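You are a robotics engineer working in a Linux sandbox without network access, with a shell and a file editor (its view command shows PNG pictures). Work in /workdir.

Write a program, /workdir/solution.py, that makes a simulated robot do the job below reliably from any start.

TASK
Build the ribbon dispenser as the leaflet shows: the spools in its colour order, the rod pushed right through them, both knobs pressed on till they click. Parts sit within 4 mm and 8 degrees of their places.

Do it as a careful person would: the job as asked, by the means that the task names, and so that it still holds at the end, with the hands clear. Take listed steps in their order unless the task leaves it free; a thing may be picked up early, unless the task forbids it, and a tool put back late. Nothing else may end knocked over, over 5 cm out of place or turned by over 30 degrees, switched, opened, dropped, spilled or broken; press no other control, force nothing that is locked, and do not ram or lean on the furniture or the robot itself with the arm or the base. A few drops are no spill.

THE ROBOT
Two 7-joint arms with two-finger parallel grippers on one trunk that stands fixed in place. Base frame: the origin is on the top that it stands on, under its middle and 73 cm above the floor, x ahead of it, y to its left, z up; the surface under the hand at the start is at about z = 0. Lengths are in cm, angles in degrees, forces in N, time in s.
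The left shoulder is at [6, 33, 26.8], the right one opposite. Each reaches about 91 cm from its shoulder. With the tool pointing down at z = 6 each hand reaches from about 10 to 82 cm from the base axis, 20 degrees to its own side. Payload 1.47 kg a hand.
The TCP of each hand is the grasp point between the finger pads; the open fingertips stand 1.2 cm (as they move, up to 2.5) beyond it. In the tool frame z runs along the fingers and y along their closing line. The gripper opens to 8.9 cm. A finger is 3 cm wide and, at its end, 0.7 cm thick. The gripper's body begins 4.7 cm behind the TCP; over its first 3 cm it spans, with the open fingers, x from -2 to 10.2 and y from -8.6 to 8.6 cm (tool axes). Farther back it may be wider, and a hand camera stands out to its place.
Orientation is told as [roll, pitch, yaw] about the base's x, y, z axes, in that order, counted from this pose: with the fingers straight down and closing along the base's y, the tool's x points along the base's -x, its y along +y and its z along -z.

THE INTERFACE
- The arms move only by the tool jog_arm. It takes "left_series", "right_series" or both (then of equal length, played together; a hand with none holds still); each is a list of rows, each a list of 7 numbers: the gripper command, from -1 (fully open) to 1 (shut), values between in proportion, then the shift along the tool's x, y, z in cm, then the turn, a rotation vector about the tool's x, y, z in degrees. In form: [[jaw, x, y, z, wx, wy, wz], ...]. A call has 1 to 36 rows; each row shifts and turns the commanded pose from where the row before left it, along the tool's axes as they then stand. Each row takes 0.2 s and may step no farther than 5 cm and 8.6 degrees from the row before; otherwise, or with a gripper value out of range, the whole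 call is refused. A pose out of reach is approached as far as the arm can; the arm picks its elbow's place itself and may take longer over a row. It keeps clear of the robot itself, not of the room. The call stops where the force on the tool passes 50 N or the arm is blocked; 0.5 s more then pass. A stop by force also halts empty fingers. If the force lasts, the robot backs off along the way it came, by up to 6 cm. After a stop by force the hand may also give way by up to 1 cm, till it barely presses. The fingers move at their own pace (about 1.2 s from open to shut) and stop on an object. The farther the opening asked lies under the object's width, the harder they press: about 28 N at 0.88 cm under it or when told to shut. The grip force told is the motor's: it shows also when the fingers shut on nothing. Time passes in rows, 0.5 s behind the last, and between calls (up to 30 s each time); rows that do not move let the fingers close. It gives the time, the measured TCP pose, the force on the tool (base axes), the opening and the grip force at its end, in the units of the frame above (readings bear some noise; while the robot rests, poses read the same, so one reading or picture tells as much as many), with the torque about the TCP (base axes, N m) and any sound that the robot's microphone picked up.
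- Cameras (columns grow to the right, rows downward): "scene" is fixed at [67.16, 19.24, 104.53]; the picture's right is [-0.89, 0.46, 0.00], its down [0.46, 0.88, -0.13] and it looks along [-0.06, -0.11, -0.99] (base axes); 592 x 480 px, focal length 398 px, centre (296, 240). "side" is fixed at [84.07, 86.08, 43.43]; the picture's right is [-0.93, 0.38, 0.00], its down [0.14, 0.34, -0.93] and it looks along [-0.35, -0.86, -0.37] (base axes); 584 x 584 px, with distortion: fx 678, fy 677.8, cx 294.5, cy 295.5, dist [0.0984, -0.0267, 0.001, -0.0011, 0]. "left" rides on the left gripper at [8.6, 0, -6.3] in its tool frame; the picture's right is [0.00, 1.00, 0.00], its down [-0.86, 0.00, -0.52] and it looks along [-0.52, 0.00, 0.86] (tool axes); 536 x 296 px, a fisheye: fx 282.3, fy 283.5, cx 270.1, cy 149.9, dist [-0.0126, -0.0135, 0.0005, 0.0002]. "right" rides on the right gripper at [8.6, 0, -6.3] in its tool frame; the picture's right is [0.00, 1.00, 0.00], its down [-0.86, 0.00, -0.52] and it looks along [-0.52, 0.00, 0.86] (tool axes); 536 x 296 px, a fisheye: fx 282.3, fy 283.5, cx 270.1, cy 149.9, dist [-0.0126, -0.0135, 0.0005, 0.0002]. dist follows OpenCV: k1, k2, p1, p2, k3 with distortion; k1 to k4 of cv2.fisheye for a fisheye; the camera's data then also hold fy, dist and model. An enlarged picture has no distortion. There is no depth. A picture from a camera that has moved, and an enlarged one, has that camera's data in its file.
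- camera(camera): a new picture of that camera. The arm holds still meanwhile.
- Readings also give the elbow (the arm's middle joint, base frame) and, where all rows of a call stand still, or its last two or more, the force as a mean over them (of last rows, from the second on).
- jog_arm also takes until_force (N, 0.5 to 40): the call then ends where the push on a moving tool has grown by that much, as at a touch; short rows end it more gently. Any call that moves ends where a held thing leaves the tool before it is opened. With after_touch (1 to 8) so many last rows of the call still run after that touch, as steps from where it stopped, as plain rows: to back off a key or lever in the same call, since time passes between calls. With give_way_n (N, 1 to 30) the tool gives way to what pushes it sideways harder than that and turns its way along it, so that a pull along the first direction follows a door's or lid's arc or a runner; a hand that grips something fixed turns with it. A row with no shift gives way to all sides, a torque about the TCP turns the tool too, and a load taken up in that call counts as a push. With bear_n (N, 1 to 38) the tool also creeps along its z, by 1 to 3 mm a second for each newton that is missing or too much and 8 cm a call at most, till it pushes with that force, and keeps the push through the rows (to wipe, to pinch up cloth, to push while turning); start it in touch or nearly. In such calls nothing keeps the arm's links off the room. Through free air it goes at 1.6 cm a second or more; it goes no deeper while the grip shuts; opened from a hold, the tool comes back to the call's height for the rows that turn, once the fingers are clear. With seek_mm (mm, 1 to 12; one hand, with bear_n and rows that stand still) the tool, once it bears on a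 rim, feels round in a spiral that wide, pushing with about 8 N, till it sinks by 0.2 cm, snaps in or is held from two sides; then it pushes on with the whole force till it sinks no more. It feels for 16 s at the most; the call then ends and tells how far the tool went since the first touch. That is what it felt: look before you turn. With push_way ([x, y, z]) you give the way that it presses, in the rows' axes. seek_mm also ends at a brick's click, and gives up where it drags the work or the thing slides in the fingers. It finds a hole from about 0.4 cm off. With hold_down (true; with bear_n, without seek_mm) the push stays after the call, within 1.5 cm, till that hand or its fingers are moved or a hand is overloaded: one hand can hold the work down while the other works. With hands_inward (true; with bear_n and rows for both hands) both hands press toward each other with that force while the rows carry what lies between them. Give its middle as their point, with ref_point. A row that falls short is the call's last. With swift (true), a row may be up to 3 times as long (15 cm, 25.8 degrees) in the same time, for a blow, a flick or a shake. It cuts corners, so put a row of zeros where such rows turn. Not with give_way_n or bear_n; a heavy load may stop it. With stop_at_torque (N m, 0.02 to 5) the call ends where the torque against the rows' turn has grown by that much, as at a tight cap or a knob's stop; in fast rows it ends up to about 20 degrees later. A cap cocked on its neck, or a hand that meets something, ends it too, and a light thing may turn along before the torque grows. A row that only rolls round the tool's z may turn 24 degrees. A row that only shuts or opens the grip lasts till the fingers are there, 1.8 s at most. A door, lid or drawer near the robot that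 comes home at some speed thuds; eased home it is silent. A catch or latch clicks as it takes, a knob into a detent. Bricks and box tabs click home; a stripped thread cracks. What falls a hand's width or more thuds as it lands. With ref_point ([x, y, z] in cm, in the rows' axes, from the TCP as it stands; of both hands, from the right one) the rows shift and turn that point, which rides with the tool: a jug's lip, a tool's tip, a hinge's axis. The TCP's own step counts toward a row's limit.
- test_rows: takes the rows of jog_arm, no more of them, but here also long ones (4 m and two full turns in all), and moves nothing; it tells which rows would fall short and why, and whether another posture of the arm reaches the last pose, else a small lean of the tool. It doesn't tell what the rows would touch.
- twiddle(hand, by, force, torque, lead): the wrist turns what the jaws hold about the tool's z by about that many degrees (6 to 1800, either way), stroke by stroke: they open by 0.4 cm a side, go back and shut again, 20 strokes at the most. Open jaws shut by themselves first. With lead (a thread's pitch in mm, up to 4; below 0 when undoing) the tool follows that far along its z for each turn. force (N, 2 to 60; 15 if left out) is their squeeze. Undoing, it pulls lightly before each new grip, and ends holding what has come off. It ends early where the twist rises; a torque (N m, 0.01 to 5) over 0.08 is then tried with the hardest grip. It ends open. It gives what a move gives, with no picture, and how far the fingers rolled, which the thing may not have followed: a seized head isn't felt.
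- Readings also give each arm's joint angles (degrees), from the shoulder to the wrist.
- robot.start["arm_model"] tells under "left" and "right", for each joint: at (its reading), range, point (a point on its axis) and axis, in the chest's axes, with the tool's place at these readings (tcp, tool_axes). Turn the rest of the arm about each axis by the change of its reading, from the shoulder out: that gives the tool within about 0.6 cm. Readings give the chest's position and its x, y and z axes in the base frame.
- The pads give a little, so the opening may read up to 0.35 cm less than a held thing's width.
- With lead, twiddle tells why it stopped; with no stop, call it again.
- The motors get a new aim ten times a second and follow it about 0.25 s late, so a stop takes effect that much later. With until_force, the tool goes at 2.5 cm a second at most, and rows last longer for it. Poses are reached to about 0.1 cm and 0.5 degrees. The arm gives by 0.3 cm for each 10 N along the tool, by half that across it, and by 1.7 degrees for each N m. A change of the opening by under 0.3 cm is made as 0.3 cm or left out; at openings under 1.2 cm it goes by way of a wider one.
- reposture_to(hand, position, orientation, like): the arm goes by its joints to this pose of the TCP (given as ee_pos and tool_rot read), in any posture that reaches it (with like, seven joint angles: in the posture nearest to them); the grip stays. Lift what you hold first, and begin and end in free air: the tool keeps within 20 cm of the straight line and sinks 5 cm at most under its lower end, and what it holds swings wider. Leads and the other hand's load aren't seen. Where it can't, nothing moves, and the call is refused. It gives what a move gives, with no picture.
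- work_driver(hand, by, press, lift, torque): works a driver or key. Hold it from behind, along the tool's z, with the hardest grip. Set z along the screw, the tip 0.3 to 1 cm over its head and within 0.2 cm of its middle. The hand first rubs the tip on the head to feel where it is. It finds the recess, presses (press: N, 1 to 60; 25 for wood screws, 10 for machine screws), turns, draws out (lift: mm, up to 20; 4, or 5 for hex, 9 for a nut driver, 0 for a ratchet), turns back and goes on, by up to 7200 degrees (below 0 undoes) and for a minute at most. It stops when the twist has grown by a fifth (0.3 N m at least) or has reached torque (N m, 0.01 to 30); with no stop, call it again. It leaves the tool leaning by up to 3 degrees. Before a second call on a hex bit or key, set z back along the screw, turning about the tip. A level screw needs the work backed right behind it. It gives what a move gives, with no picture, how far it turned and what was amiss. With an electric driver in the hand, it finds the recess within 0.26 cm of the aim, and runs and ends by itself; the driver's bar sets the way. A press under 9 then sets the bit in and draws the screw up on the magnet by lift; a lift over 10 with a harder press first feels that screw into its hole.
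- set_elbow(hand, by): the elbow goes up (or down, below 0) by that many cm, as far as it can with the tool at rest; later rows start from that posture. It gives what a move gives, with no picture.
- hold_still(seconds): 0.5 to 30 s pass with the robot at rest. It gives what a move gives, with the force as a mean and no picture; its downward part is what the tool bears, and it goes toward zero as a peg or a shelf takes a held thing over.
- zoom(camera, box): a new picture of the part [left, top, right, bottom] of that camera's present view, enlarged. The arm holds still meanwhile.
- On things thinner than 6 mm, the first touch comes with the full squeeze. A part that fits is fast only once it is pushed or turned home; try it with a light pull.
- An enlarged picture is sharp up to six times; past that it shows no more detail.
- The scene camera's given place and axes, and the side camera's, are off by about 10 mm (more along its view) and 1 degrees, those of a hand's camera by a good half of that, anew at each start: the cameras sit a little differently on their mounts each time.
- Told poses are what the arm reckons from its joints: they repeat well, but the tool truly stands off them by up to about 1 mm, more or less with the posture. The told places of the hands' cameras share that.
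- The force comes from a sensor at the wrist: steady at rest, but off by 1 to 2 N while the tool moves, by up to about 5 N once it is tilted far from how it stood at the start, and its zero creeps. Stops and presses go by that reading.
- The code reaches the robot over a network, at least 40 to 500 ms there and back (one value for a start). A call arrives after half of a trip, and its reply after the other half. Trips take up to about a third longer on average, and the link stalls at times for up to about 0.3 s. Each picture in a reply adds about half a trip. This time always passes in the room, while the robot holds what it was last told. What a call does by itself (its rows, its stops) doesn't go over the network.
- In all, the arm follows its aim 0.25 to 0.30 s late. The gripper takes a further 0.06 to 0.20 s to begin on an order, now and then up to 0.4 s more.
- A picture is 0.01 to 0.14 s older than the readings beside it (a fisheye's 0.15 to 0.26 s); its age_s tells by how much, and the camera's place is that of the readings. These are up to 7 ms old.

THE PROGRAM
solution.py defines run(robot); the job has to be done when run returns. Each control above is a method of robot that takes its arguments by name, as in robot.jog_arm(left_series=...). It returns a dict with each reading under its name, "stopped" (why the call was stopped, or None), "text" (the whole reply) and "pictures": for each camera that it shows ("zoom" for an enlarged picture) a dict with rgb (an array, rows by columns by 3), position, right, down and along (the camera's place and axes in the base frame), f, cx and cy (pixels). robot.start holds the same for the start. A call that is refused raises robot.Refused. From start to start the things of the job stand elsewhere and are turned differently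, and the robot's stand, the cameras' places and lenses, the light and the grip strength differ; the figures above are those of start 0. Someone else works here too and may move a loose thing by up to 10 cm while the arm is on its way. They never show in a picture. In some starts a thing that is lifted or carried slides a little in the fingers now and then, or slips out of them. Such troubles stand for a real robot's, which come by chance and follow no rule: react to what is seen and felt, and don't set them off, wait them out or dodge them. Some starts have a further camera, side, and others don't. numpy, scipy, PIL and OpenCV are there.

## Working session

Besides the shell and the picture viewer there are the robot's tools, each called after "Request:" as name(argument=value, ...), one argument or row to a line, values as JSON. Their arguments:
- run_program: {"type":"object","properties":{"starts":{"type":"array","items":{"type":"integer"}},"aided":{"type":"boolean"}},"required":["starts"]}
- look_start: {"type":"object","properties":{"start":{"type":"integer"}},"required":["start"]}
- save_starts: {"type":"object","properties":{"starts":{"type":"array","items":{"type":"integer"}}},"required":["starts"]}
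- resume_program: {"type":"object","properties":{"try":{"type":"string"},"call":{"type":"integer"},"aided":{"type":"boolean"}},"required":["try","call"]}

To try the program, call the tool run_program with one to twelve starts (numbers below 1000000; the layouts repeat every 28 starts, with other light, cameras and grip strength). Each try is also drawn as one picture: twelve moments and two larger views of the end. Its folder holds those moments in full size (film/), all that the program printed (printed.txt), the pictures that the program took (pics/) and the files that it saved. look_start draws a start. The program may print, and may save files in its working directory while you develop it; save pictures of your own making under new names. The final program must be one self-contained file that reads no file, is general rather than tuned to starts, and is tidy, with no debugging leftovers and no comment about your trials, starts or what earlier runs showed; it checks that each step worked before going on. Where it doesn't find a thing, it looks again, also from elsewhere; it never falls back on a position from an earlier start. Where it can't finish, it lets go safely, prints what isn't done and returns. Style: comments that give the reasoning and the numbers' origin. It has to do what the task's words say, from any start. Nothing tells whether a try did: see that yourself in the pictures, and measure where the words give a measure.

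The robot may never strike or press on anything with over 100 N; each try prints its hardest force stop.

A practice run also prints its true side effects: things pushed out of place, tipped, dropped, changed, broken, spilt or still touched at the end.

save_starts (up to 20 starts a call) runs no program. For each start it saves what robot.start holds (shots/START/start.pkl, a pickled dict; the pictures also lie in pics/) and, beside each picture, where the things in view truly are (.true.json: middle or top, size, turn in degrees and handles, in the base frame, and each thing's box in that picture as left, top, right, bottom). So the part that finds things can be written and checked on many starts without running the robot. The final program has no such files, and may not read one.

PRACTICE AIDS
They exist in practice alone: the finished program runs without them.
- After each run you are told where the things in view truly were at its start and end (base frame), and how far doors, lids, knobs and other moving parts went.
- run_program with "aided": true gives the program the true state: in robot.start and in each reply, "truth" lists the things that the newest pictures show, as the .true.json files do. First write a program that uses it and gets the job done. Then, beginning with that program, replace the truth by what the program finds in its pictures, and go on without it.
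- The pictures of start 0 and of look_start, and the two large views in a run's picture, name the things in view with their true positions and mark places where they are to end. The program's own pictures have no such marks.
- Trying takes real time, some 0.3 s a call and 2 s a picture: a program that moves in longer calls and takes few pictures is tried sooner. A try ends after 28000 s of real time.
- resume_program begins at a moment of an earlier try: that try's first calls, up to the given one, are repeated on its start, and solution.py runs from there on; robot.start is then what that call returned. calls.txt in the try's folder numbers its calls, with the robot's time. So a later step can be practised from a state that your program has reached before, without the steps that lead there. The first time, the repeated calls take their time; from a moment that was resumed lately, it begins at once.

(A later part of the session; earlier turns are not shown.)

```bash
cd /workdir && cat src/e_*.py src/f_*.py
```

```text
# --------------------------------------------------------------------------------------------------
# One arm with its gripper and its camera
# --------------------------------------------------------------------------------------------------

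FULL_OPENING = 8.9
TOOL_AT_ZERO = np.diag([-1.0, 1.0, -1.0])             # the tool's axes where its angles read zero
FINGERS_DOWN = pose(axes=np.diag([1.0, -1.0, -1.0]))  # the camera on the +x side, the fingers closing along y


class Mishap(Exception):
    """A step didn't go as planned; it may be tried again."""


def fingertip(opening):
    """How far the fingertips stand beyond the TCP: they swing on 5.5 cm links, from 1.2 cm (open) to 2.5."""
    return np.sqrt(5.5 ** 2 - (opening / 2 - 0.9) ** 2) - 3.0


@functools.cache
def gripper_shape(opening):
    shape, half, tip = Shape(), opening / 2, fingertip(opening)
    for side in (-1, 1):
        shape.solid((-1.5, side * half, tip - 4.0), (1.5, side * (half + 0.7), tip))            # finger
        shape.solid((-0.9, side * half, tip - 4.0), (0.9, side * (half + 1.25), tip - 0.9))     # its backing
        shape.solid((-1.5, side * half, tip - 6.0), (1.5, side * (half + 3.0), tip - 3.6))      # knuckle
        shape.solid((-1.5, side * 2.0, -9.5), (1.5, side * (6.4 + half / 2), tip - 5.9))        # links
    shape.solid((-2.0, -5.2, -7.7), (2.0, 5.2, -4.7))                                           # palm
    shape.solid((-3.8, -5.2, -16.0), (3.8, 5.2, -7.7))                                          # body
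    shape.solid((-6.0, -2.0, -12.5), (-3.8, 2.0, -8.0))                                         # box on its back
    shape.solid((7.0, -1.4, -9.0), (10.6, 1.4, -5.2))                                           # camera
    return shape


@functools.cache
def finger_screen(opening):
    """The fingers as they hide things from the hand's camera, a little larger than they are."""
    shape, half, tip = Shape(), opening / 2, fingertip(opening)
    for side in (-1, 1):
        shape.solid((-1.7, side * half, -5), (1.7, side * (half + 1.0), tip + 0.2))
        shape.solid((-1.3, side * half, -5), (1.3, side * (half + 1.5), tip - 0.7))
    return shape


class Hand:
    def __init__(self, robot, side):
        self.robot, self.side = robot, side
        self.opening, self.grey, self.clicks = FULL_OPENING, (0, 0), 0
        self.load = None  # what it holds, posed in the tool's axes
        self.base = None  # the base's pose as this arm reckons it: the two differ by a mm or so
        self.read(robot.start)
        self.aim = self.tool
        self.lens = robot.camera(camera=side)["pictures"][side]
        self.mount = self.told_mount = inverse(self.tool) @ told_camera(self.lens)

        self.model = model = {name: np.array(robot.start["arm_model"][side][name])
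                              for name in ("at", "point", "axis", "tcp", "tool_axes")}
        self.chest = pose(robot.start["chest position"], np.transpose(robot.start["chest axes"]))
        shoulder, elbow, wrist = model["point"][[1, 3, 5]]
        self.shoulder = apply(self.chest, shoulder)
        self.upper_arm, self.forearm = np.linalg.norm(elbow - shoulder), np.linalg.norm(wrist - elbow)
        self.elbow_offset = np.linalg.norm(np.cross(elbow - shoulder, model["axis"][2]))
        self.hand_length = abs((model["tcp"] - wrist) @ model["axis"][6])
        self.wrist_offset = np.linalg.norm(np.cross(model["tcp"] - wrist, model["axis"][6]))
        self.roll_sense = -np.sign((model["tcp"] - wrist) @ model["axis"][6])

    def read(self, reply):
        reading = {name[len(self.side) + 1:]: value for name, value in reply.items() if name.startswith(self.side)}
        axes = Rotation.from_euler("xyz", reading["tool_rot"], degrees=True).as_matrix() @ TOOL_AT_ZERO
        self.tool = pose(reading["ee_pos"], axes)
        self.width, self.force = reading["width"], np.array(reading["contact_force"])
        self.joints, self.elbow = np.array(reading["joint angles"]), np.array(reading["elbow"])
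        self.clicks += bool(re.search(r"heard:.*(snap|click)", reply["text"]))

    @property
    def holding(self):
        """Told to go 1 cm under a part's width, empty fingers get there."""
        return self.width > self.opening + 0.4

    # ---- The arm's geometry

    def bearing(self, tool):
        return heading(tool[:3, 3] - self.shoulder)

    def lean_and_roll(self, tool):
        """The tool's lean off the vertical as a rotation vector, and its roll from the middle of the wrist's range."""
        lean = unit(np.cross(-Z, tool[:3, 2])) * angle_between(-Z, tool[:3, 2])
        return lean, (heading((turn(-lean) @ tool)[:3, 0]) - self.bearing(tool) + 180) % 360 - 180

    def posture(self, tool, swivel=0):
        """The arm's spine from the shoulder to the gripper, with the elbow swung that far out of its highest place.

        None where the elbow would be folded up or stretched straight.
        """
        down = tool[:3, 2]
        top = tool[:3, 3] - self.hand_length * down
        along = top - self.shoulder
        for _ in range(3):  # the wrist stands off the tool's axis on the side that the forearm comes from
            wrist = top - self.wrist_offset * unit(along - (along @ down) * down)
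            span, line = np.linalg.norm(wrist - self.shoulder), unit(wrist - self.shoulder)
            part = (span ** 2 + self.upper_arm ** 2 - self.forearm ** 2) / (2 * span)
            bend = (np.cos(np.radians(swivel)) * unit(Z - line[2] * line)
                    + np.sin(np.radians(swivel)) * unit(line[0] * Y - line[1] * X))
            elbow = self.shoulder + part * line + np.sqrt(max(self.upper_arm ** 2 - part ** 2, 0)) * bend
            along = wrist - elbow
        if not 17 < span < self.upper_arm + self.forearm - 1.0:
            return None
        upper = unit(elbow - self.shoulder)
        crank = elbow + self.elbow_offset * unit((line @ upper) * upper - line)  # the upper arm's axis ends here
        return np.array([self.shoulder, crank, elbow, wrist, top, tool[:3, 3] - 16 * down])

    def reaches(self, tool):
        """Whether it gets there with the wrist neither straight nor flipped, and 20 degrees off its last stop."""
        spine = self.posture(tool)
        if spine is None:
            return False
        elbow, wrist, top = spine[2:5]
        return (angle_between(wrist - elbow, tool[:3, 2]) > 32 and angle_between(top - wrist, tool[:3, 0]) < 155
                and unit(top - wrist) @ (unit(wrist - self.shoulder) + Z) > -0.3)

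    def reckon(self, joints):
        """The elbow's place and the tool's pose at these joint angles."""
        frames = [self.chest]
        for point, axis, angle in zip(self.model["point"], self.model["axis"], joints - self.model["at"]):
            frames.append(frames[-1] @ pose(point) @ turn(unit(axis), angle) @ pose(-point))
        return apply(frames[3], self.model["point"][3]), frames[-1] @ pose(self.model["tcp"], self.model["tool_axes"].T)

    def between(self, start, end, step):
        """Poses from start to end, rolling the way round that stays within the wrist's range."""
        (lean0, roll0), (lean1, roll1) = self.lean_and_roll(start), self.lean_and_roll(end)
        near_stop = np.sign(self.roll_sense * self.joints[6])  # at half a turn, only the joint tells which side
        roll0, roll1 = (roll + 360 * near_stop if roll * near_stop < -165 and abs(self.joints[6]) > 120 else roll
                        for roll in (roll0, roll1))
        first = np.r_[start[:3, 3], lean0, roll0 + self.bearing(start)]
        change = np.r_[end[:3, 3], lean1, roll1 + self.bearing(end)] - first
        turning = np.linalg.norm(change[3:6]) + abs(change[6])
        count = int(np.ceil(max(np.linalg.norm(change[:3]) / step, turning / min(8, 6 * step), 1)))
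        states = first + np.arange(1, count + 1)[:, None] / count * change
        return [pose(state[:3]) @ turn(state[3:6]) @ turn(Z, state[6]) @ FINGERS_DOWN for state in states]

    # ---- Moving

    def jog(self, steps, **options):
        jaw = float(np.clip(1 - 2 * self.opening / FULL_OPENING, -1, 1))
        rows = [[jaw, *map(float, step)] for step in steps]
        for first in range(0, len(rows), 36):
            reply = self.robot.jog_arm(**{self.side + "_series": rows[first:first + 36]}, **options)
            self.read(reply)
            if reply["stopped"]:
                break
        # Rows count from the commanded pose, round which the tool scatters by 0.4 mm. So that pose is reckoned
        # from the rows and only drawn towards the reading, unless a stop has set it anew.
        self.aim = functools.reduce(np.matmul, map(nudge, steps), self.aim)
        distance, angle = apart(self.aim, self.tool)
        share = 1 if reply["stopped"] or distance > 0.25 or angle > 1 else 0.35
        self.aim = self.aim @ nudge(share * difference(self.aim, self.tool))
        return reply

    def path(self, targets, step):
        poses = [self.aim]
        for target in targets:
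            poses += self.between(poses[-1], target, step)
        return poses

    def steps_to(self, targets, step):
        poses = self.path(targets, step)
        return [difference(a, b) for a, b in zip(poses, poses[1:])]

    def move(self, *targets, step=3.0):
        """Through free air, step cm to a row."""
        reply = self.jog(self.steps_to(targets, step))
        if not reply["stopped"] and apart(self.tool, targets[-1])[0] > 0.25:  # it began bent by a push
            reply = self.jog(self.steps_to(targets[-1:], step))
        distance, angle = apart(self.tool, targets[-1])
        if reply["stopped"] or distance > 1 or angle > 3:
            raise Mishap(f"the {self.side} arm fell short: {reply['stopped'] or 'out of reach'}")

    def settle(self, target, lever):
        """Goes by the readings till points as far as lever from the TCP are within 0.8 mm sideways.

        The joints stick in small steps and then jump, so each new try takes a run-up.
        """
        self.move(target, step=1.0)
        for _ in range(4):
            if np.hypot(np.linalg.norm((self.tool - target)[:2, 3]), lever * np.radians(apart(self.tool, target)[1])) < 0.08:
                break
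            self.move(shift(0.06, 0.06, 0.6) @ target @ turn(Z, 1.5), target, step=0.3)

    def feel(self, *targets, force, step=0.3):
        """Towards the targets; True if the push grew by force on the way. Short steps keep the overshoot small."""
        stopped = self.jog(self.steps_to(targets, step), until_force=force)["stopped"]
        if stopped and "force" not in stopped:
            raise Mishap(f"the {self.side} arm fell short: {stopped}")
        return bool(stopped)

    def press(self, force, floor):
        """From a light touch: pushes down up to the force, the TCP's height floor or a click, and eases off.

        The arm gives mostly in its shoulder, by 0.4 mm a newton. Aimed straight down it would therefore also
        shove outward and drag the loose mat; so it aims round the shoulder and yields to what pushes sideways.
        """
        rest, clicks, aim = self.force, self.clicks, self.tool[:3, 3]
        out = self.tool[:3, 3] - self.shoulder
        way = np.r_[out[:2] * out[2] / (out[:2] @ out[:2]), -1]
        for _ in range(14):
            push = self.force - rest
            if push[2] > force - 1 or self.tool[2, 3] < floor or self.clicks > clicks:
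                break
            step = way * np.clip(0.04 * (force - push[2]), 0.08, 0.12 + force / 250) + np.r_[0.015 * push[:2], 0]
            aim = aim + step
            if self.jog([np.r_[step @ self.tool[:3, :3], 0, 0, 0]])["stopped"]:
                return
            log('   press', self.tool[:3, 3], self.force)
        self.jog([np.r_[(self.tool[:3, 3] - aim) @ self.tool[:3, :3] / 2, 0, 0, 0]] * 2)
        log('   eased', self.tool[:3, 3], self.force)
        self.aim = self.tool

    def reposture(self, joints):
        angles = Rotation.from_matrix(self.tool[:3, :3] @ TOOL_AT_ZERO).as_euler("xyz", degrees=True)
        self.read(self.robot.reposture_to(hand=self.side, position=self.tool[:3, 3].tolist(),
                                          orientation=angles.tolist(), like=[float(angle) for angle in joints]))
        self.aim = self.tool
        log('  repostured', self.joints, np.array(joints))

    def swing_elbow(self, swivel):
        """With the tool at rest; in short stages, since the joints' straight way leads the tool astray."""
        def misses(joints):
            elbow, tool = self.reckon(joints)
            return np.r_[difference(self.tool, tool), 0.2 * (elbow - stage)]

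        for _ in range(5):
            spine = self.posture(self.tool, swivel)
            if spine is None or np.linalg.norm(spine[2] - self.elbow) < 2.5:
                break
            stage = self.elbow + unit(spine[2] - self.elbow) * min(6, np.linalg.norm(spine[2] - self.elbow))
            self.reposture(least_squares(misses, self.joints).x)

    def set_opening(self, opening):
        self.opening = opening
        self.jog(np.zeros((3, 6)))

    # ---- Looking

    def look(self, points=None):
        """The camera's whole view, or an enlarged one round the points."""
        self.read(self.robot.hold_still(seconds=0.5))  # a picture is up to 0.26 s older than its readings
        if points is None:
            picture = self.robot.camera(camera=self.side)["pictures"][self.side]
        else:
            local = apply(inverse(self.tool @ self.mount), points)
            local[:, 2] = np.maximum(local[:, 2], 0.1)
            box = square_round(lens_pixels(self.lens, local), self.lens)
            picture = self.robot.zoom(camera=self.side, box=box)["pictures"]["zoom"]
        # The camera's axes are told more finely than the tool's angles.
        self.tool = pose(self.tool[:3, 3], (told_camera(picture) @ inverse(self.told_mount))[:3, :3])
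        fingers = Thing(finger_screen(round(self.width, 1)), self.tool)
        return View(picture, self.tool @ self.mount, self.tool, [fingers], self.grey)


def square_round(pixels, picture):
    """A square box within the picture round those pixels that it holds, for six times enlargement at most."""
    size = np.array(picture["rgb"].shape[1::-1])
    pixels = np.clip(pixels, 0, size)
    half = np.clip(np.ptp(pixels, axis=0).max() / 2 + 4, size.max() / 12, size.min() / 2)
    middle = np.clip((pixels.min(0) + pixels.max(0)) / 2, half, size - half)
    return [int(value) for value in (*(middle - half), *(middle + half))]
# --------------------------------------------------------------------------------------------------
# The kinds of part: how each may lie, and how it can be held
# --------------------------------------------------------------------------------------------------

@dataclasses.dataclass(eq=False)
class Grasp:
    tool: np.ndarray  # in the part's axes
    width: float
    cost: float


@dataclasses.dataclass(eq=False)
class Kind:
    shape: Shape
    flips: list        # half turns that leave the part as it was
    spin_axis: object  # the axis about which it is round, if any
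    rests: list        # how it may lie on a flat top
    leanings: list     # how it may lie against something
    grasps: list
    hover: float       # how far over its place it hangs for the last look: just clear of what it goes in or on
    caught: float      # from this height down, its place holds it from all sides


def across(point, width, lean, beside, below, cost=0.0):
    """From above, closing along the part's x and leaning towards +y; with the camera to the -y and the +y side.

    The corners of the 3 cm pads reach by beside to the -y side of the point, and by below under it.
    """
    tip = np.add(point, (0, 1.5 * np.cos(np.radians(lean)) - beside, 1.5 * np.sin(np.radians(lean)) - below))
    tool = pose(tip) @ turn(X, -lean) @ shift(z=fingertip(width))
    return [Grasp(tool @ turn(Z, side) @ FINGERS_DOWN, width, cost) for side in (-90, 90)]


def grasps(point, width, *ways):
    return [grasp for way in ways for grasp in across(point, width, *way)]


def half_turns(*axes):
    return [np.eye(4)] + [turn(axis, 180) for axis in axes]


def all_round(height, tilts, step, sweep=360, spins=(0,)):
    return [turn(Z, yaw) @ shift(z=height) @ turn(X, tilt) @ turn(Y, spin)
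            for tilt in tilts for spin in spins for yaw in np.arange(0, sweep, step)]


# Spools stand 0.56 cm apart, too near for a finger, so they go in by their rims. The pads end short of the
# neighbour, 1.46 cm aside, and of the base, 1.5 cm below. Leaning grasps reach farther. Those that end within the
# part's own thickness take it off a flat top, to stand it up after a fall.
SPOOLS = Kind(
    SPOOL, half_turns(Z), Y, all_round(0.9, [90], 360) + all_round(2.5, [0], 10, 180), all_round(2.2, range(15, 90, 15), 15),
    grasps((0, 0, 0), 5.0, (0, 1.1, 0.85), (15, 1.15, 1.2), (30, 1.2, 1.25), (42, 1.2, 1.25, 1), (42, 2.0, 1.0),
           (55, 2.0, 1.0), (32, 0.7, 1.25, 2), (42, 0.7, 1.25, 4)), hover=1.6, caught=0.6)
# Plates stand as near to the spools, so they too are held by their edges.
PLATES = Kind(
    PLATE, half_turns(Z), None, all_round(0.3, [90], 10) + all_round(3.5, [0], 10, 180),
    all_round(1.5, (45, 70), 15, spins=range(0, 360, 30)),
    grasps((0, 0, 0), 5.6, (0, 0.9, 1.1), (20, 1.2, 1.25), (35, 1.6, 1.25), (32, 0.12, 1.3, 2), (42, 0.12, 1.3, 4)),
    hover=2.0, caught=0.9)
# The pads stay 0.4 cm behind the handle's face, so that it can go right up to the plate.
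RODS = Kind(
    ROD, half_turns(), Y, all_round(0.9, [1.1], 1.5), all_round(2, (-10, -5, 5, 10), 1.5),
    grasps((0, 1.9, 0), 1.8, (0, 1.5, 1.15), (0, 1.5, 0.65, 1)), hover=1.0, caught=0.4)
# The bar is held off its middle, so that the camera looks down on one of its holes.
BARS = Kind(
    BAR, half_turns(X, Y, Z), None, all_round(0.5, [0], 2, 180) + all_round(0.8, [0], 2, 180, [90]),
    all_round(1.5, (6, 12), 2, spins=(0, 90)), grasps((0, 3.5, 0), 1.6, (0, 1.5, 0.3))[1:], hover=2.4, caught=1.2)
KNOBS = Kind(
    KNOB, half_turns(), Z, [pose()] + all_round(0.9, [90], 15) + all_round(1.7, [180], 360), all_round(1, (40, 140), 30),
    grasps((0, 0, 0.7), 1.8, (0, 1.5, 0.45), (32, 0.7, 1.05, 2), (42, 0.7, 1.2, 4))[1:], hover=1.4, caught=0.52)


class Part(Thing):
    """Its frame is None while it is held or lost. seat and home, where it first lay, are in the base's axes."""

    def __init__(self, kind, name, seat, paint=None):
        super().__init__(kind.shape, None)
        self.kind, self.name, self.seat, self.home = kind, name, seat, None
        self.paint, self.done = paint or kind.shape.paint, False

    def alike(self, frame):
        """The poses that leave the part looking the same as in this one."""
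        frames, axis = [frame @ flip for flip in self.kind.flips], self.kind.spin_axis
        if axis is None:
            return frames
        if axis is Y:  # count the spins from the one that has z on top
            frames = [frame @ turn(Y, np.degrees(np.arctan2(frame[2, 0], frame[2, 2]))) for frame in frames]
        return [frame @ turn(axis, spin) for frame in frames for spin in range(0, 360, 5 if axis is Y else 15)]

    def nearest_alike(self, frame, other):
        """Of the poses alike to frame, the one that is turned least from the other."""
        frames, axis = [frame @ flip for flip in self.kind.flips], self.kind.spin_axis
        if axis is not None:
            frames = [pose(frame[:3, 3]) @ swing(other[:3, :3] @ axis, frame[:3, :3] @ axis) @ pose(axes=other[:3, :3])
                      for frame in frames]
        return min(frames, key=lambda frame: apart(frame, other)[1])

    def off(self, frame, goal):
        """How far any of its points lies beside its place at the goal, and how far over it."""
        skin = some_of(self.shape.skin, 80)
        offsets = apply(frame, skin) - apply(self.nearest_alike(goal, frame), skin)
        return np.linalg.norm(offsets[:, :2], axis=1).max(), offsets[:, 2].max()


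def parts_in_order(colours):
    """The leaflet's steps: the spools one after the other, the end plates, the rod, the guide bar, the knobs."""
    ends = ((-1, "first"), (1, "second"))
    return [*[Part(SPOOLS, f"{colour} spool", shift(0, (place - 4.5) * POCKET_PITCH, AXLE_Z), colour)
              for place, colour in enumerate(colours)],
            *[Part(PLATES, f"{name} end plate", shift(0, end * SLOT_Y, AXLE_Z)) for end, name in ends],
            Part(RODS, "rod", shift(0, SLOT_Y + 0.3, AXLE_Z)), Part(BARS, "guide bar", shift(PIN_X, 0, COLLAR + 0.5)),
            *[Part(KNOBS, f"{name} knob", shift(PIN_X, end * PIN_Y, COLLAR + 1)) for end, name in ends]]
```

```bash
cd /workdir && cat src/g_*.py src/h_*.py src/i_*.py devlog.py
```

```text
# --------------------------------------------------------------------------------------------------
# The bench: what stands where, and how the hands get about among it
# --------------------------------------------------------------------------------------------------

PARK_HEIGHT = 38     # the fingertips then clear the leaflet's top edge, 26 cm up, by a hand's width
PARK_JOINTS = (-30, -30, 0, 120, 0, 90, -30)  # with the elbow straight up
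LINK_RADIUS = 5.3    # of the arm's links and joints
SWIVELS = (0, -15, 15, -30, 30, -45, 45)


class Bench:
    def __init__(self, robot):
        self.robot = robot
        self.hands = [Hand(robot, side) for side in ("left", "right")]
        self.away = set()  # the parked hands
        self.base, self.ground, self.leaflet, self.holders, self.parts = Thing(BASE, None), [], [], [], []

    def things(self, *but):
        return [thing for thing in [self.base, *self.leaflet, *self.holders, *self.parts]
                if thing.frame is not None and thing not in but]

    def move_base(self, change):
        """The base has turned out to lie elsewhere; so then does the mat, with all that is on it."""
        for thing in self.ground + self.things(*self.leaflet):
            thing.frame = change @ thing.frame
        for hand in self.hands:
            hand.base = change @ hand.base

    def nearest_hand(self, point):
        return min(self.hands, key=lambda hand: np.linalg.norm(point - hand.shoulder))

    # ---- Room to move

    def room(self, tool, opening, *but):
        """How near the gripper comes to anything."""
        skin = apply(tool, gripper_shape(round(opening, 1)).skin)
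        return min((thing.distance(skin) for thing in self.ground + self.things(*but)), default=2)

    def elbow_room(self, hand, tool, swivel):
        """How near the arm comes to the leaflet, the one tall thing on the bench."""
        spine = hand.posture(tool, swivel)
        if spine is None:
            return -LINK_RADIUS
        spine = np.linspace(spine[:-1], spine[1:], 20).reshape(-1, 3)
        return min((thing.distance(spine, upto=8) for thing in self.leaflet), default=8) - LINK_RADIUS

    def arm_fits(self, hand, tool):
        return any(self.elbow_room(hand, tool, swivel) > 0.6 for swivel in SWIVELS)

    def passes(self, hand, tool):
        if hand.load:  # with room for it to slide down in the fingers
            skin = apply(tool @ hand.load.frame, hand.load.shape.skin) - Z
            if min(thing.distance(skin) for thing in self.ground + self.things()) < 0.7:
                return False
        return self.room(tool, max(hand.width, hand.opening)) > 1.0 and self.arm_fits(hand, tool)

    def route(self, hand, target):
        """Up, across and down again, no higher than it takes to clear everything; None if no height does."""
        start = hand.tool
        for height in np.arange(min(max(start[2, 3], target[2, 3]), 20), PARK_HEIGHT + 5):
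            ends = [shift(z=max(height - tool[2, 3], 0)) @ tool for tool in (start, target)]
            if all(self.passes(hand, tool) for tool in hand.between(*ends, 1.5)):
                return ends
        return None

    def follow(self, hand, targets):
        """Moves through the targets. Where the upper arm may graze the leaflet, the elbow is steered step by step."""
        step = 2.0 if hand.load else 3.5
        poses = hand.path(targets, 3.5)
        rooms = np.array([[self.elbow_room(hand, tool, swivel) for swivel in SWIVELS] for tool in poses])
        tight, done = (rooms.min(1) < 1) & (rooms.max(1) > -LINK_RADIUS), 0
        for index in np.flatnonzero(tight[1:]):
            if index > done:
                hand.move(*poses[done + 1:index + 1], step=step)
            hand.swing_elbow(SWIVELS[rooms[index + 1:][tight[index + 1:]].min(0).argmax()])
            done = index
        hand.move(*poses[done + 1:] if done else targets, step=step)

    def travel(self, hand, target, alone=True, descend=True):
        """Brings the hand to the target or over it; the other hand makes way first."""
        for other in self.hands:
            if alone and other is not hand:
                self.park(other)
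        ends = self.route(hand, target)
        if ends is None:
            raise Mishap(f"no free way for the {hand.side} hand")
        self.away.discard(hand)
        self.follow(hand, ends + [target] * descend)

    def park(self, hand):
        """Out to its own side, clear of the other arm and of the scene camera's view of the work."""
        if hand not in self.away:
            spot = hand.shoulder[:2] + (28, 16 * np.sign(hand.shoulder[1]))
            target = shift(*spot, PARK_HEIGHT) @ FINGERS_DOWN
            ends = self.route(hand, target) if self.leaflet else None
            self.follow(hand, ends or [shift(z=PARK_HEIGHT - hand.tool[2, 3]) @ hand.tool, target])
            if np.abs(hand.joints - PARK_JOINTS).max() > 35:  # the elbow wanders, till a joint would meet its stop
                hand.reposture(PARK_JOINTS)
            self.away.add(hand)

    def go_and_see(self, hand, point, yaws, pitches, distance, alone=True):
        """Takes the first of these stands that has room, with the point in the middle of the picture. False if none."""
        for pitch, yaw in itertools.product(pitches, yaws):
            tool = turn(Z, yaw) @ turn(Y, pitch) @ FINGERS_DOWN
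            tool = pose(point - apply(tool @ hand.mount, distance * Z), tool[:3, :3])
            hand.opening = FULL_OPENING
            if hand.reaches(tool) and self.arm_fits(hand, tool) and self.room(tool, FULL_OPENING) > 1.5:
                if self.route(hand, tool):
                    self.travel(hand, tool, alone)
                    return True
        return False

    # ---- The hands' cameras

    def calibrate(self, hand):
        """Finds how the camera sits on its mount, and the base's exact pose, from views of the base all round."""
        fits, base = [], self.base.frame
        for y, roll, pitch, distance in ((6, 0, -10, 27), (8, 0, 0, 19), (8, -80, 0, 19), (-6, -40, -20, 19),
                                         (-6, 70, 0, 19), (8, 60, 20, 19), (10, 110, 0, 21), (10, -30, -20, 21)):
            spot = apply(base, (1.5, y, 0))
            if len(fits) == 6 or not self.go_and_see(hand, spot, [heading(spot - hand.shoulder) + roll], [pitch], distance):
                continue
            view = hand.look(apply(base, grid((-4, 7), (y - 7, y + 7), [0])) if fits else None)
            view.grey = hand.grey = mat_hue(view, base)
            # The scene camera is up to 4 cm off; two views of a hand's camera disagree by up to 2 cm.
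            spins, reach, step = ([0], 2.2, 0.2) if fits else (spread(3, 1.5), 4.5, 0.3)
            offsets = grid(spread(reach, step), spread(reach, step), spread(reach / 1.5, 2.5 * step))
            fit = best_fit(BASE, [base @ turn(Z, spin) for spin in spins], offsets, [view], (1, 1, 1, 1, 1, 2),
                           self.leaflet, blur=0.2)
            log(' view', fit.quality, difference(pose(), fit.frame))
            if fit.quality > 0.45:
                fits.append(fit)
                base = pose(fit.point) @ turn(Z, heading(fit.frame[:3, 0]))
        if len(fits) < 4:
            raise Mishap(f"the {hand.side} camera doesn't see the base")
        height = self.touch(hand, apply(base, (4.0, 3.0, 0)))  # pictures tell it to 3 mm only

        def misses(values):
            hand.base, residuals = shift(*values[6:8], height) @ turn(Z, values[8]), [values[:6]]
            for view, local, pixels, normals, weights, _ in (fit.matches[0] for fit in fits):
                view.camera = view.tool @ hand.told_mount @ nudge(values[:6])
                residuals.append(weights * ((view.project(apply(hand.base, local)) - pixels) * normals).sum(1))
            return np.concatenate(residuals)

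        values = np.r_[np.zeros(6), base[:2, 3], heading(base[:3, 0])]
        for _ in range(3):  # with the views in agreement, edges that lie close together are told apart anew
            values = least_squares(misses, values, loss="soft_l1", f_scale=1.0).x
            misses(values)
            fits = [Fit(BASE, hand.base, [fit.matches[0][0]], (0.003, 0.003, 0.003, 0.01, 0.01, 0.01),
                        self.leaflet, reach=0.06) for fit in fits]
        hand.mount = hand.told_mount @ nudge(values[:6])
        for thing in [self.base, *self.ground]:
            thing.frame = hand.base
        log('calib', hand.side, values.round(3).tolist(), height, [round(float(f.quality), 2) for f in fits])

    def touch(self, hand, spot):
        """The height of the surface near the spot, as the fingertips feel it."""
        hand.opening = 1.8
        tool = pose(spot + fingertip(hand.opening) * Z) @ turn(Z, heading(spot - hand.shoulder)) @ FINGERS_DOWN
        self.travel(hand, shift(z=2) @ tool)
        if not hand.feel(shift(z=-2) @ tool, force=4, step=0.15):
            raise Mishap(f"the {hand.side} hand doesn't feel the base")
        height = hand.tool[2, 3] - fingertip(hand.width)
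        hand.move(shift(z=4) @ tool)
        return height
# --------------------------------------------------------------------------------------------------
# Finding the base, the leaflet and the parts
# --------------------------------------------------------------------------------------------------

CELL = 10  # of a search: within it a part looks much the same from the camera
RIBBON_BAND = np.vstack([apply(turn(Y, spin), grid([2.31], spread(0.35, 0.35), [0])) for spin in range(0, 360, 10)])
RIBBON_SIDES = np.vstack([apply(turn(Y, spin), grid([1.65], (-0.9, 0.9), [0])) for spin in range(0, 360, 20)])


class Finder(Bench):
    def overview(self):
        """The scene camera's view with the hands out of it: as it is, and pieced together three times as large."""
        for hand in self.hands:
            self.park(hand)
        whole = self.robot.camera(camera="scene")["pictures"]["scene"]
        third = np.array(whole["rgb"].shape[1::-1]) / 3
        boxes = [np.r_[np.floor(third * tile), np.ceil(third * tile + third - 0.01)] for tile in np.ndindex(3, 3)]
        zooms = [self.robot.zoom(camera="scene", box=box.astype(int).tolist())["pictures"]["zoom"] for box in boxes]
        camera = self.scene_fix @ told_camera(whole)
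        return View(whole, camera), View(mosaic(whole, zooms, 3), camera)

    def align(self, view, base):
        """Moves a fixed camera, which is told to 2 cm and a degree or two, so that it sees the base at that pose."""
        view.grey = mat_hue(view, base)
        frames = [shift(*step * unit(base[:3, 3] - view.eye)) @ base @ turn(Z, spin)
                  for step in spread(4, 1) for spin in spread(1, 0.5)]
        fit = best_fit(BASE, frames, grid(spread(0.8, 0.1), spread(0.8, 0.1), [0]), view, (1, 1, 2, 1, 1, 1),
                       self.things(self.base), blur=0.1)
        if not fit or fit.quality < 0.5:
            raise Mishap("the scene camera doesn't see the base")
        fix = base @ inverse(fit.frame)
        view.camera, self.scene_fix = fix @ view.camera, fix @ self.scene_fix

    def find(self, kind, view, cells, rests):
        """Parts of the kind that lie in these cells in one of these ways and aren't known yet, with their holders."""
        offsets, likely = grid(spread(CELL / 2 + 0.1, 0.3), spread(CELL / 2 + 0.1, 0.3), [0]), []
        for cell, (rest, yaws, holder) in itertools.product(cells, rests):
            probes = apply(cell, 1.3 * offsets + rest[:3, 3])
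            paint = kind.shape.paint
            if view.shows(probes).any() and not (paint and view.painted(view.project(probes)[None], paint) < 0.002):
                frames = [cell @ turn(Z, yaw) @ rest for yaw in yaws]
                likely += [(*entry, holder) for entry in scan(kind.shape, frames, offsets @ cell[:3, :3].T, view, 0.18,
                                                              peaks=3)[:30]]
        tried, found = [], []
        for _, frame, holder in sorted(likely, key=lambda entry: -entry[0]):
            if len(tried) < 60 and sum(apart(frame, other)[0] < 1.5 for other in tried) < 2 and self.vacant(kind, frame):
                tried.append(frame)
                screens = self.things() + [Thing(holder, frame)] * (holder is not None)
                fit = Fit(kind.shape, frame, [view], (0.3, 0.3, 0.1, 1, 1, 4), screens, 0.3, pose(frame[:3, 3]))
                found.append((fit, holder))
        chosen = []
        for fit, holder in sorted(found, key=lambda entry: -entry[0].quality):
            if fit.quality > 0.3 and self.vacant(kind, fit.frame, [other for other, _ in chosen]):
                chosen.append((fit, holder))
        return chosen

    def vacant(self, kind, frame, others=()):
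        """Whether a part may lie there: no known part takes up a good share of its room."""
        skin = apply(frame, some_of(kind.shape.skin, 60))
        parts = [part for part in [*self.parts, *others] if part.frame is not None]
        return all(np.mean(part.distances(skin) < 0.25) < 0.3 for part in parts)
class Builder(Bench):
    def plan(self, part, goal):
        """The hand, the grasp, and the tool's poses for taking the part and for setting it at the goal."""
        def usable(hand, tool, width, margin):
            return (self.arm_fits(hand, tool) and self.arm_fits(hand, shift(z=5) @ tool)
                    and self.room(tool, width, part) > 0.15
                    and all(self.room(tool @ shift(z=-back), width + margin, part) > 0.15 for back in (0, 1.5, 3, 5)))

        def options(hand, frames, grasp):
            tools = [frame @ grasp.tool for frame in frames]
            return [(angle_between(tool[:3, 2], -Z) / 10, hand.lean_and_roll(tool)[1], tool) for tool in tools
                    if tool[2, 2] < -0.6 and hand.posture(tool) is not None]

        plans, checked = [], {}
        here, there = part.alike(part.frame), part.alike(goal)
        for hand, grasp in itertools.product(self.hands, part.kind.grasps):
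            stretch = np.linalg.norm((apply(goal, 30 * Y) if part.kind is RODS else part.point) - hand.shoulder) / 10
            for pick, place in itertools.product(options(hand, here, grasp), options(hand, there, grasp)):
                cost = (grasp.cost + stretch + pick[0] + place[0] + abs(pick[1] - place[1]) / 120
                        + (max(abs(pick[1]), abs(place[1])) / 150) ** 4)
                if part.kind is KNOBS:
                    cost -= place[2][:3, 0] @ self.base.frame[:3, 0]
                if part.kind is SPOOLS:
                    cost -= 0.1 * place[2][:3, 0] @ self.base.frame[:3, 1]
                if part.kind is RODS:
                    cost += place[2][:3, 0] @ self.base.frame[:3, 1]
                plans.append((cost, hand, grasp, pick[2], place[2]))
        for cost, hand, grasp, pick, place in sorted(plans, key=lambda plan: plan[0]):
            for tool, margin in ((place, 0.8), (pick, 1.2)):
                if id(tool) not in checked:
                    checked[id(tool)] = usable(hand, tool, grasp.width, margin)
                if not checked[id(tool)]:
                    break
            else:
                log('plan', part.name, hand.side, round(cost, 2), hand.lean_and_roll(pick), hand.lean_and_roll(place), len(plans), len(checked))
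                return hand, grasp, pick, place
        raise Mishap(f"no grasp for the {part.name}")

    def measure(self, hand, part):
        skin = apply(part.frame, part.shape.skin)
        skin = skin[np.linalg.norm((skin - hand.tool[:3, 3])[:, :2], axis=1) < 11]
        view = hand.look(np.vstack([skin + offset for offset in grid((-1, 1), (-1, 1), [0])]))
        fit = best_fit(part.shape, [part.frame], grid(spread(1.0, 0.1), spread(1.0, 0.1), spread(0.4, 0.2)), view,
                       (0.5, 0.5, 0.5, 0.3, 0.3, 3), self.things(part), pivot=pose(part.point), blur=0.08)
        log('measure', part.name, fit and (round(float(fit.quality), 2), fit.point, difference(part.frame, fit.frame)))
        if not fit or fit.quality < 0.4:
            raise Mishap(f"the {part.name} isn't where it was")
        part.frame = fit.frame

    def measure_load(self, hand):
        load = hand.load
        held, pivot = hand.tool @ load.frame, hand.tool @ shift(z=1.5)
        view = hand.look(np.vstack([apply(held, load.shape.skin), apply(hand.tool, grid((-1, 5), (-3, 3), (0, 5)))]))
        held, pivot = hand.tool @ load.frame, hand.tool @ shift(z=1.5)
        slack = (0.3, 0.08, 0.3, 0.3, 3, 0.3)
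        fit = Fit(load.shape, held, [view], slack, self.things(), 0.15, pivot)
        if fit.quality < 0.65:
            frames = [pivot @ turn(Y, angle) @ inverse(pivot) @ held for angle in spread(24, 2)]
            offsets = grid(spread(1.5, 0.1), [0], spread(1.5, 0.1)) @ hand.tool[:3, :3].T
            other = best_fit(load.shape, frames, offsets, view, slack, self.things(), pivot=pivot, blur=0.08)
            fit = other if other and other.quality > fit.quality + 0.05 else fit
        log(' load', round(float(fit.quality), 2), difference(pivot, fit.frame @ inverse(held) @ pivot), hand.width, hand.force)
        if fit.quality < 0.4:
            raise Mishap("load unseen")
        load.frame = inverse(hand.tool) @ fit.frame
        return view

    def measure_base(self, hand, view):
        screens = [Thing(hand.load.shape, hand.tool @ hand.load.frame), *self.things(self.base)]
        base = best_fit(BASE, [hand.base], grid(spread(0.3, 0.03), spread(0.3, 0.03), [0]), view,
                        (0.05, 0.05, 0.01, 0.001, 0.001, 0.05), screens, 0.03, pivot=pose(hand.tool[:3, 3]))
        log(' base', base and (round(float(base.quality), 2), base.count, difference(hand.base, base.frame)))
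        return base.frame if base and base.quality > 0.55 else hand.base

    def pick(self, hand, part, grasp, tool):
        hand.opening = grasp.width + 1.2
        self.travel(hand, tool @ shift(z=-5))
        before = part.frame
        self.measure(hand, part)
        tool = part.nearest_alike(part.frame, before) @ inverse(before) @ tool
        if hand.feel(tool @ shift(z=-4), tool, force=8, step=0.5):
            raise Mishap(f"the fingers met something on the way to the {part.name}")
        log(' at', difference(tool, hand.tool), hand.force)
        hand.set_opening(grasp.width - 1.0)
        log(' grip', hand.width, hand.force)
        if abs(hand.width - grasp.width + 0.1) > 0.3:
            raise Mishap("missed")
        hand.load, part.frame = Thing(part.shape, inverse(hand.tool) @ part.frame), None
        hand.move(shift(z=2.5) @ hand.aim, step=0.6)

    def tool_for(self, hand, part, goal, near):
        return part.nearest_alike(goal, near @ hand.load.frame) @ inverse(hand.load.frame)

    def lower(self, hand, part, seat, place):
        up = shift(z=part.kind.hover)
        peek = shift(*hand.base[:3, 0] * (2.5 if part.kind is BARS else 0)) @ up
        place = self.tool_for(hand, part, hand.base @ seat, place)
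        self.travel(hand, shift(z=1) @ peek @ place, descend=False)
        for x, y in ((0, 0), (0, 0), (0.08, 0.08), (-0.08, -0.08), (0.08, -0.08), (-0.08, 0.08)):
            if hand.feel(peek @ place, force=6, step=0.5):
                hand.move(shift(z=1) @ hand.tool)
            goal = shift(x, y) @ self.measure_base(hand, self.measure_load(hand)) @ seat
            place = self.tool_for(hand, part, goal, place)
            hand.settle(shift(z=max(part.kind.hover, hand.tool[2, 3] - place[2, 3])) @ place, part.shape.bounds.half.max())
            log(' hover', difference(up @ place, hand.tool))
            hand.feel(shift(z=place[2, 3] - hand.tool[2, 3] - 0.4) @ hand.aim, force=4, step=0.2)
            log(' down', difference(place, hand.tool), hand.force)
            if hand.tool[2, 3] > place[2, 3] + 0.2:
                hand.press(36 if part.kind is KNOBS else 10, 2.0)
                log(' press', difference(place, hand.tool), hand.force)
            if hand.tool[2, 3] < place[2, 3] + 0.5:
                return
            hand.move(up @ place, step=0.5)
        raise Mishap(f"the {part.name} doesn't go in")

    def thread(self, hand, part, seat, place):
        goal, out = hand.base @ seat, shift(y=ROD_LENGTH + 1.5)
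        self.measure_load(hand)
        self.travel(hand, self.tool_for(hand, part, goal @ out, place))
        helper = next(h for h in self.hands if h is not hand)
        spot = apply(goal, 2 * Y)
        tools = [self.viewpoint(helper, spot, heading(goal[:3, 0]) + yaw, 20, 20) for yaw in (0, -30, 180, 210)]
        self.travel(helper, next(t for t in tools if t is not None), alone=False)
        for attempt in range(4):
            view = self.measure_load(hand)
            other = helper.look(apply(goal, grid((-3, 3), (-3, 10), (-2, 2))))
            held = hand.tool @ hand.load.frame
            fit = Fit(ROD, held, [view, other], (0.1, 0.05, 0.1, 0.1, 1, 0.3), self.things(), reach=0.4, pivot=hand.tool)
            log(' rod', fit.quality, apply(inverse(goal), apply(held, -ROD_LENGTH * Y)), apply(inverse(goal), apply(fit.frame, -ROD_LENGTH * Y)))
            hand.load.frame = inverse(hand.tool) @ fit.frame
            hand.settle(self.tool_for(hand, part, goal @ out, place), 15)
            if not hand.feel(self.tool_for(hand, part, goal @ shift(y=ROD_LENGTH - 2), place), force=6, step=0.25):
                break
            hand.move(self.tool_for(hand, part, goal @ out, place), step=0.5)
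        self.park(helper)
        for y, step in ((2, 0.5), (-0.3, 0.15)):
            place = self.tool_for(hand, part, goal @ shift(y=y), place)
            stopped = hand.feel(place, force=10 if y > 0 else 4, step=step)
            log(' push', stopped, difference(place, hand.tool), hand.force)
        if apart(place, hand.tool)[0] > 0.6: raise Mishap('rod stuck')

    def let_go(self, hand, part):
        part.frame, hand.load = hand.tool @ hand.load.frame, None
        hand.set_opening(hand.width + 0.8)
        hand.move(hand.tool @ shift(z=-5), step=1.5)

    def put(self, part, seat):
        hand, grasp, tool, place = self.plan(part, self.base.frame @ seat)
        self.pick(hand, part, grasp, tool)
        (self.thread if part.kind is RODS else self.lower)(hand, part, seat, place)
        self.let_go(hand, part)
        goal = hand.base @ seat
        part.frame = part.nearest_alike(goal, part.frame)
        self.measure(hand, part)
        log(' OFF', part.name, part.off(goal), apply(inverse(goal), part.point))
        if part.kind is KNOBS:
            hand.opening = 0
            hand.feel(shift(z=-5) @ hand.tool, force=4, step=0.3)
            log(' top', hand.tool[2, 3] - goal[2, 3], hand.width)
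            hand.press(38, 2.0)
            log(' top', hand.tool[2, 3] - goal[2, 3])
            hand.move(shift(z=4) @ hand.tool)
import pickle, time, traceback
np.set_printoptions(suppress=True, precision=2, linewidth=250)
_LOG = open('log.txt', 'w')
def log(*a):
    print(*[round(float(x), 2) if isinstance(x, (float, np.floating)) else 'STOP' if 'changed by as much' in str(x) else str(x).replace('np.float64', '').replace('array', '') for x in a], file=_LOG, flush=True)
class Spy:
    def __init__(s, robot):
        s.r = robot; s.start = robot.start; s.Refused = robot.Refused; s.n = 0; s.truth = None; s.t = 0; s.pics = 0; s.wall = {}; s.f = open('calls.pkl', 'wb'); s.t0 = time.time()
    def __getattr__(s, name):
        f = getattr(s.r, name)
        def call(**k):
            t0 = time.time(); r = f(**k); s.n += 1; s.t = r.get('t', s.t)
            s.wall[name] = s.wall.get(name, 0) + time.time() - t0
            if r.get('truth'): s.truth = r['truth']
            if r.get('pictures'): s.pics += 1
            else:
                pickle.dump((s.n, name, k, {a: b for a, b in r.items() if a not in ('pictures', 'truth')}), s.f); s.f.flush()
                extra = [l for l in r['text'].split('\n') if l.strip() and not any(l.startswith(p) for p in ('t:', 'left_', 'right_', 'chest', 'truth', 'left joints allow', 'right joints allow')) and 'changed by as much' not in l]
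                if extra: log('   #%d' % s.n, name, ' / '.join(extra)[:300])
            return r
        return call
def save_view(view, things, name, screens=()):
    im = np.exp(view.image @ np.linalg.inv(OPPONENT.T)) - 12
    im = np.ascontiguousarray(np.clip(im * 200 / np.percentile(im, 97), 0, 255).astype(np.uint8)[..., ::-1])
    for t in things:
        P, n = view.edges(t, screens)
        for p in view.project(P): cv2.circle(im, tuple(np.round(p * 8).astype(int)), 8, (0, 255, 0), -1, cv2.LINE_AA, 3)
    cv2.imwrite(name + '.jpg', im)
```

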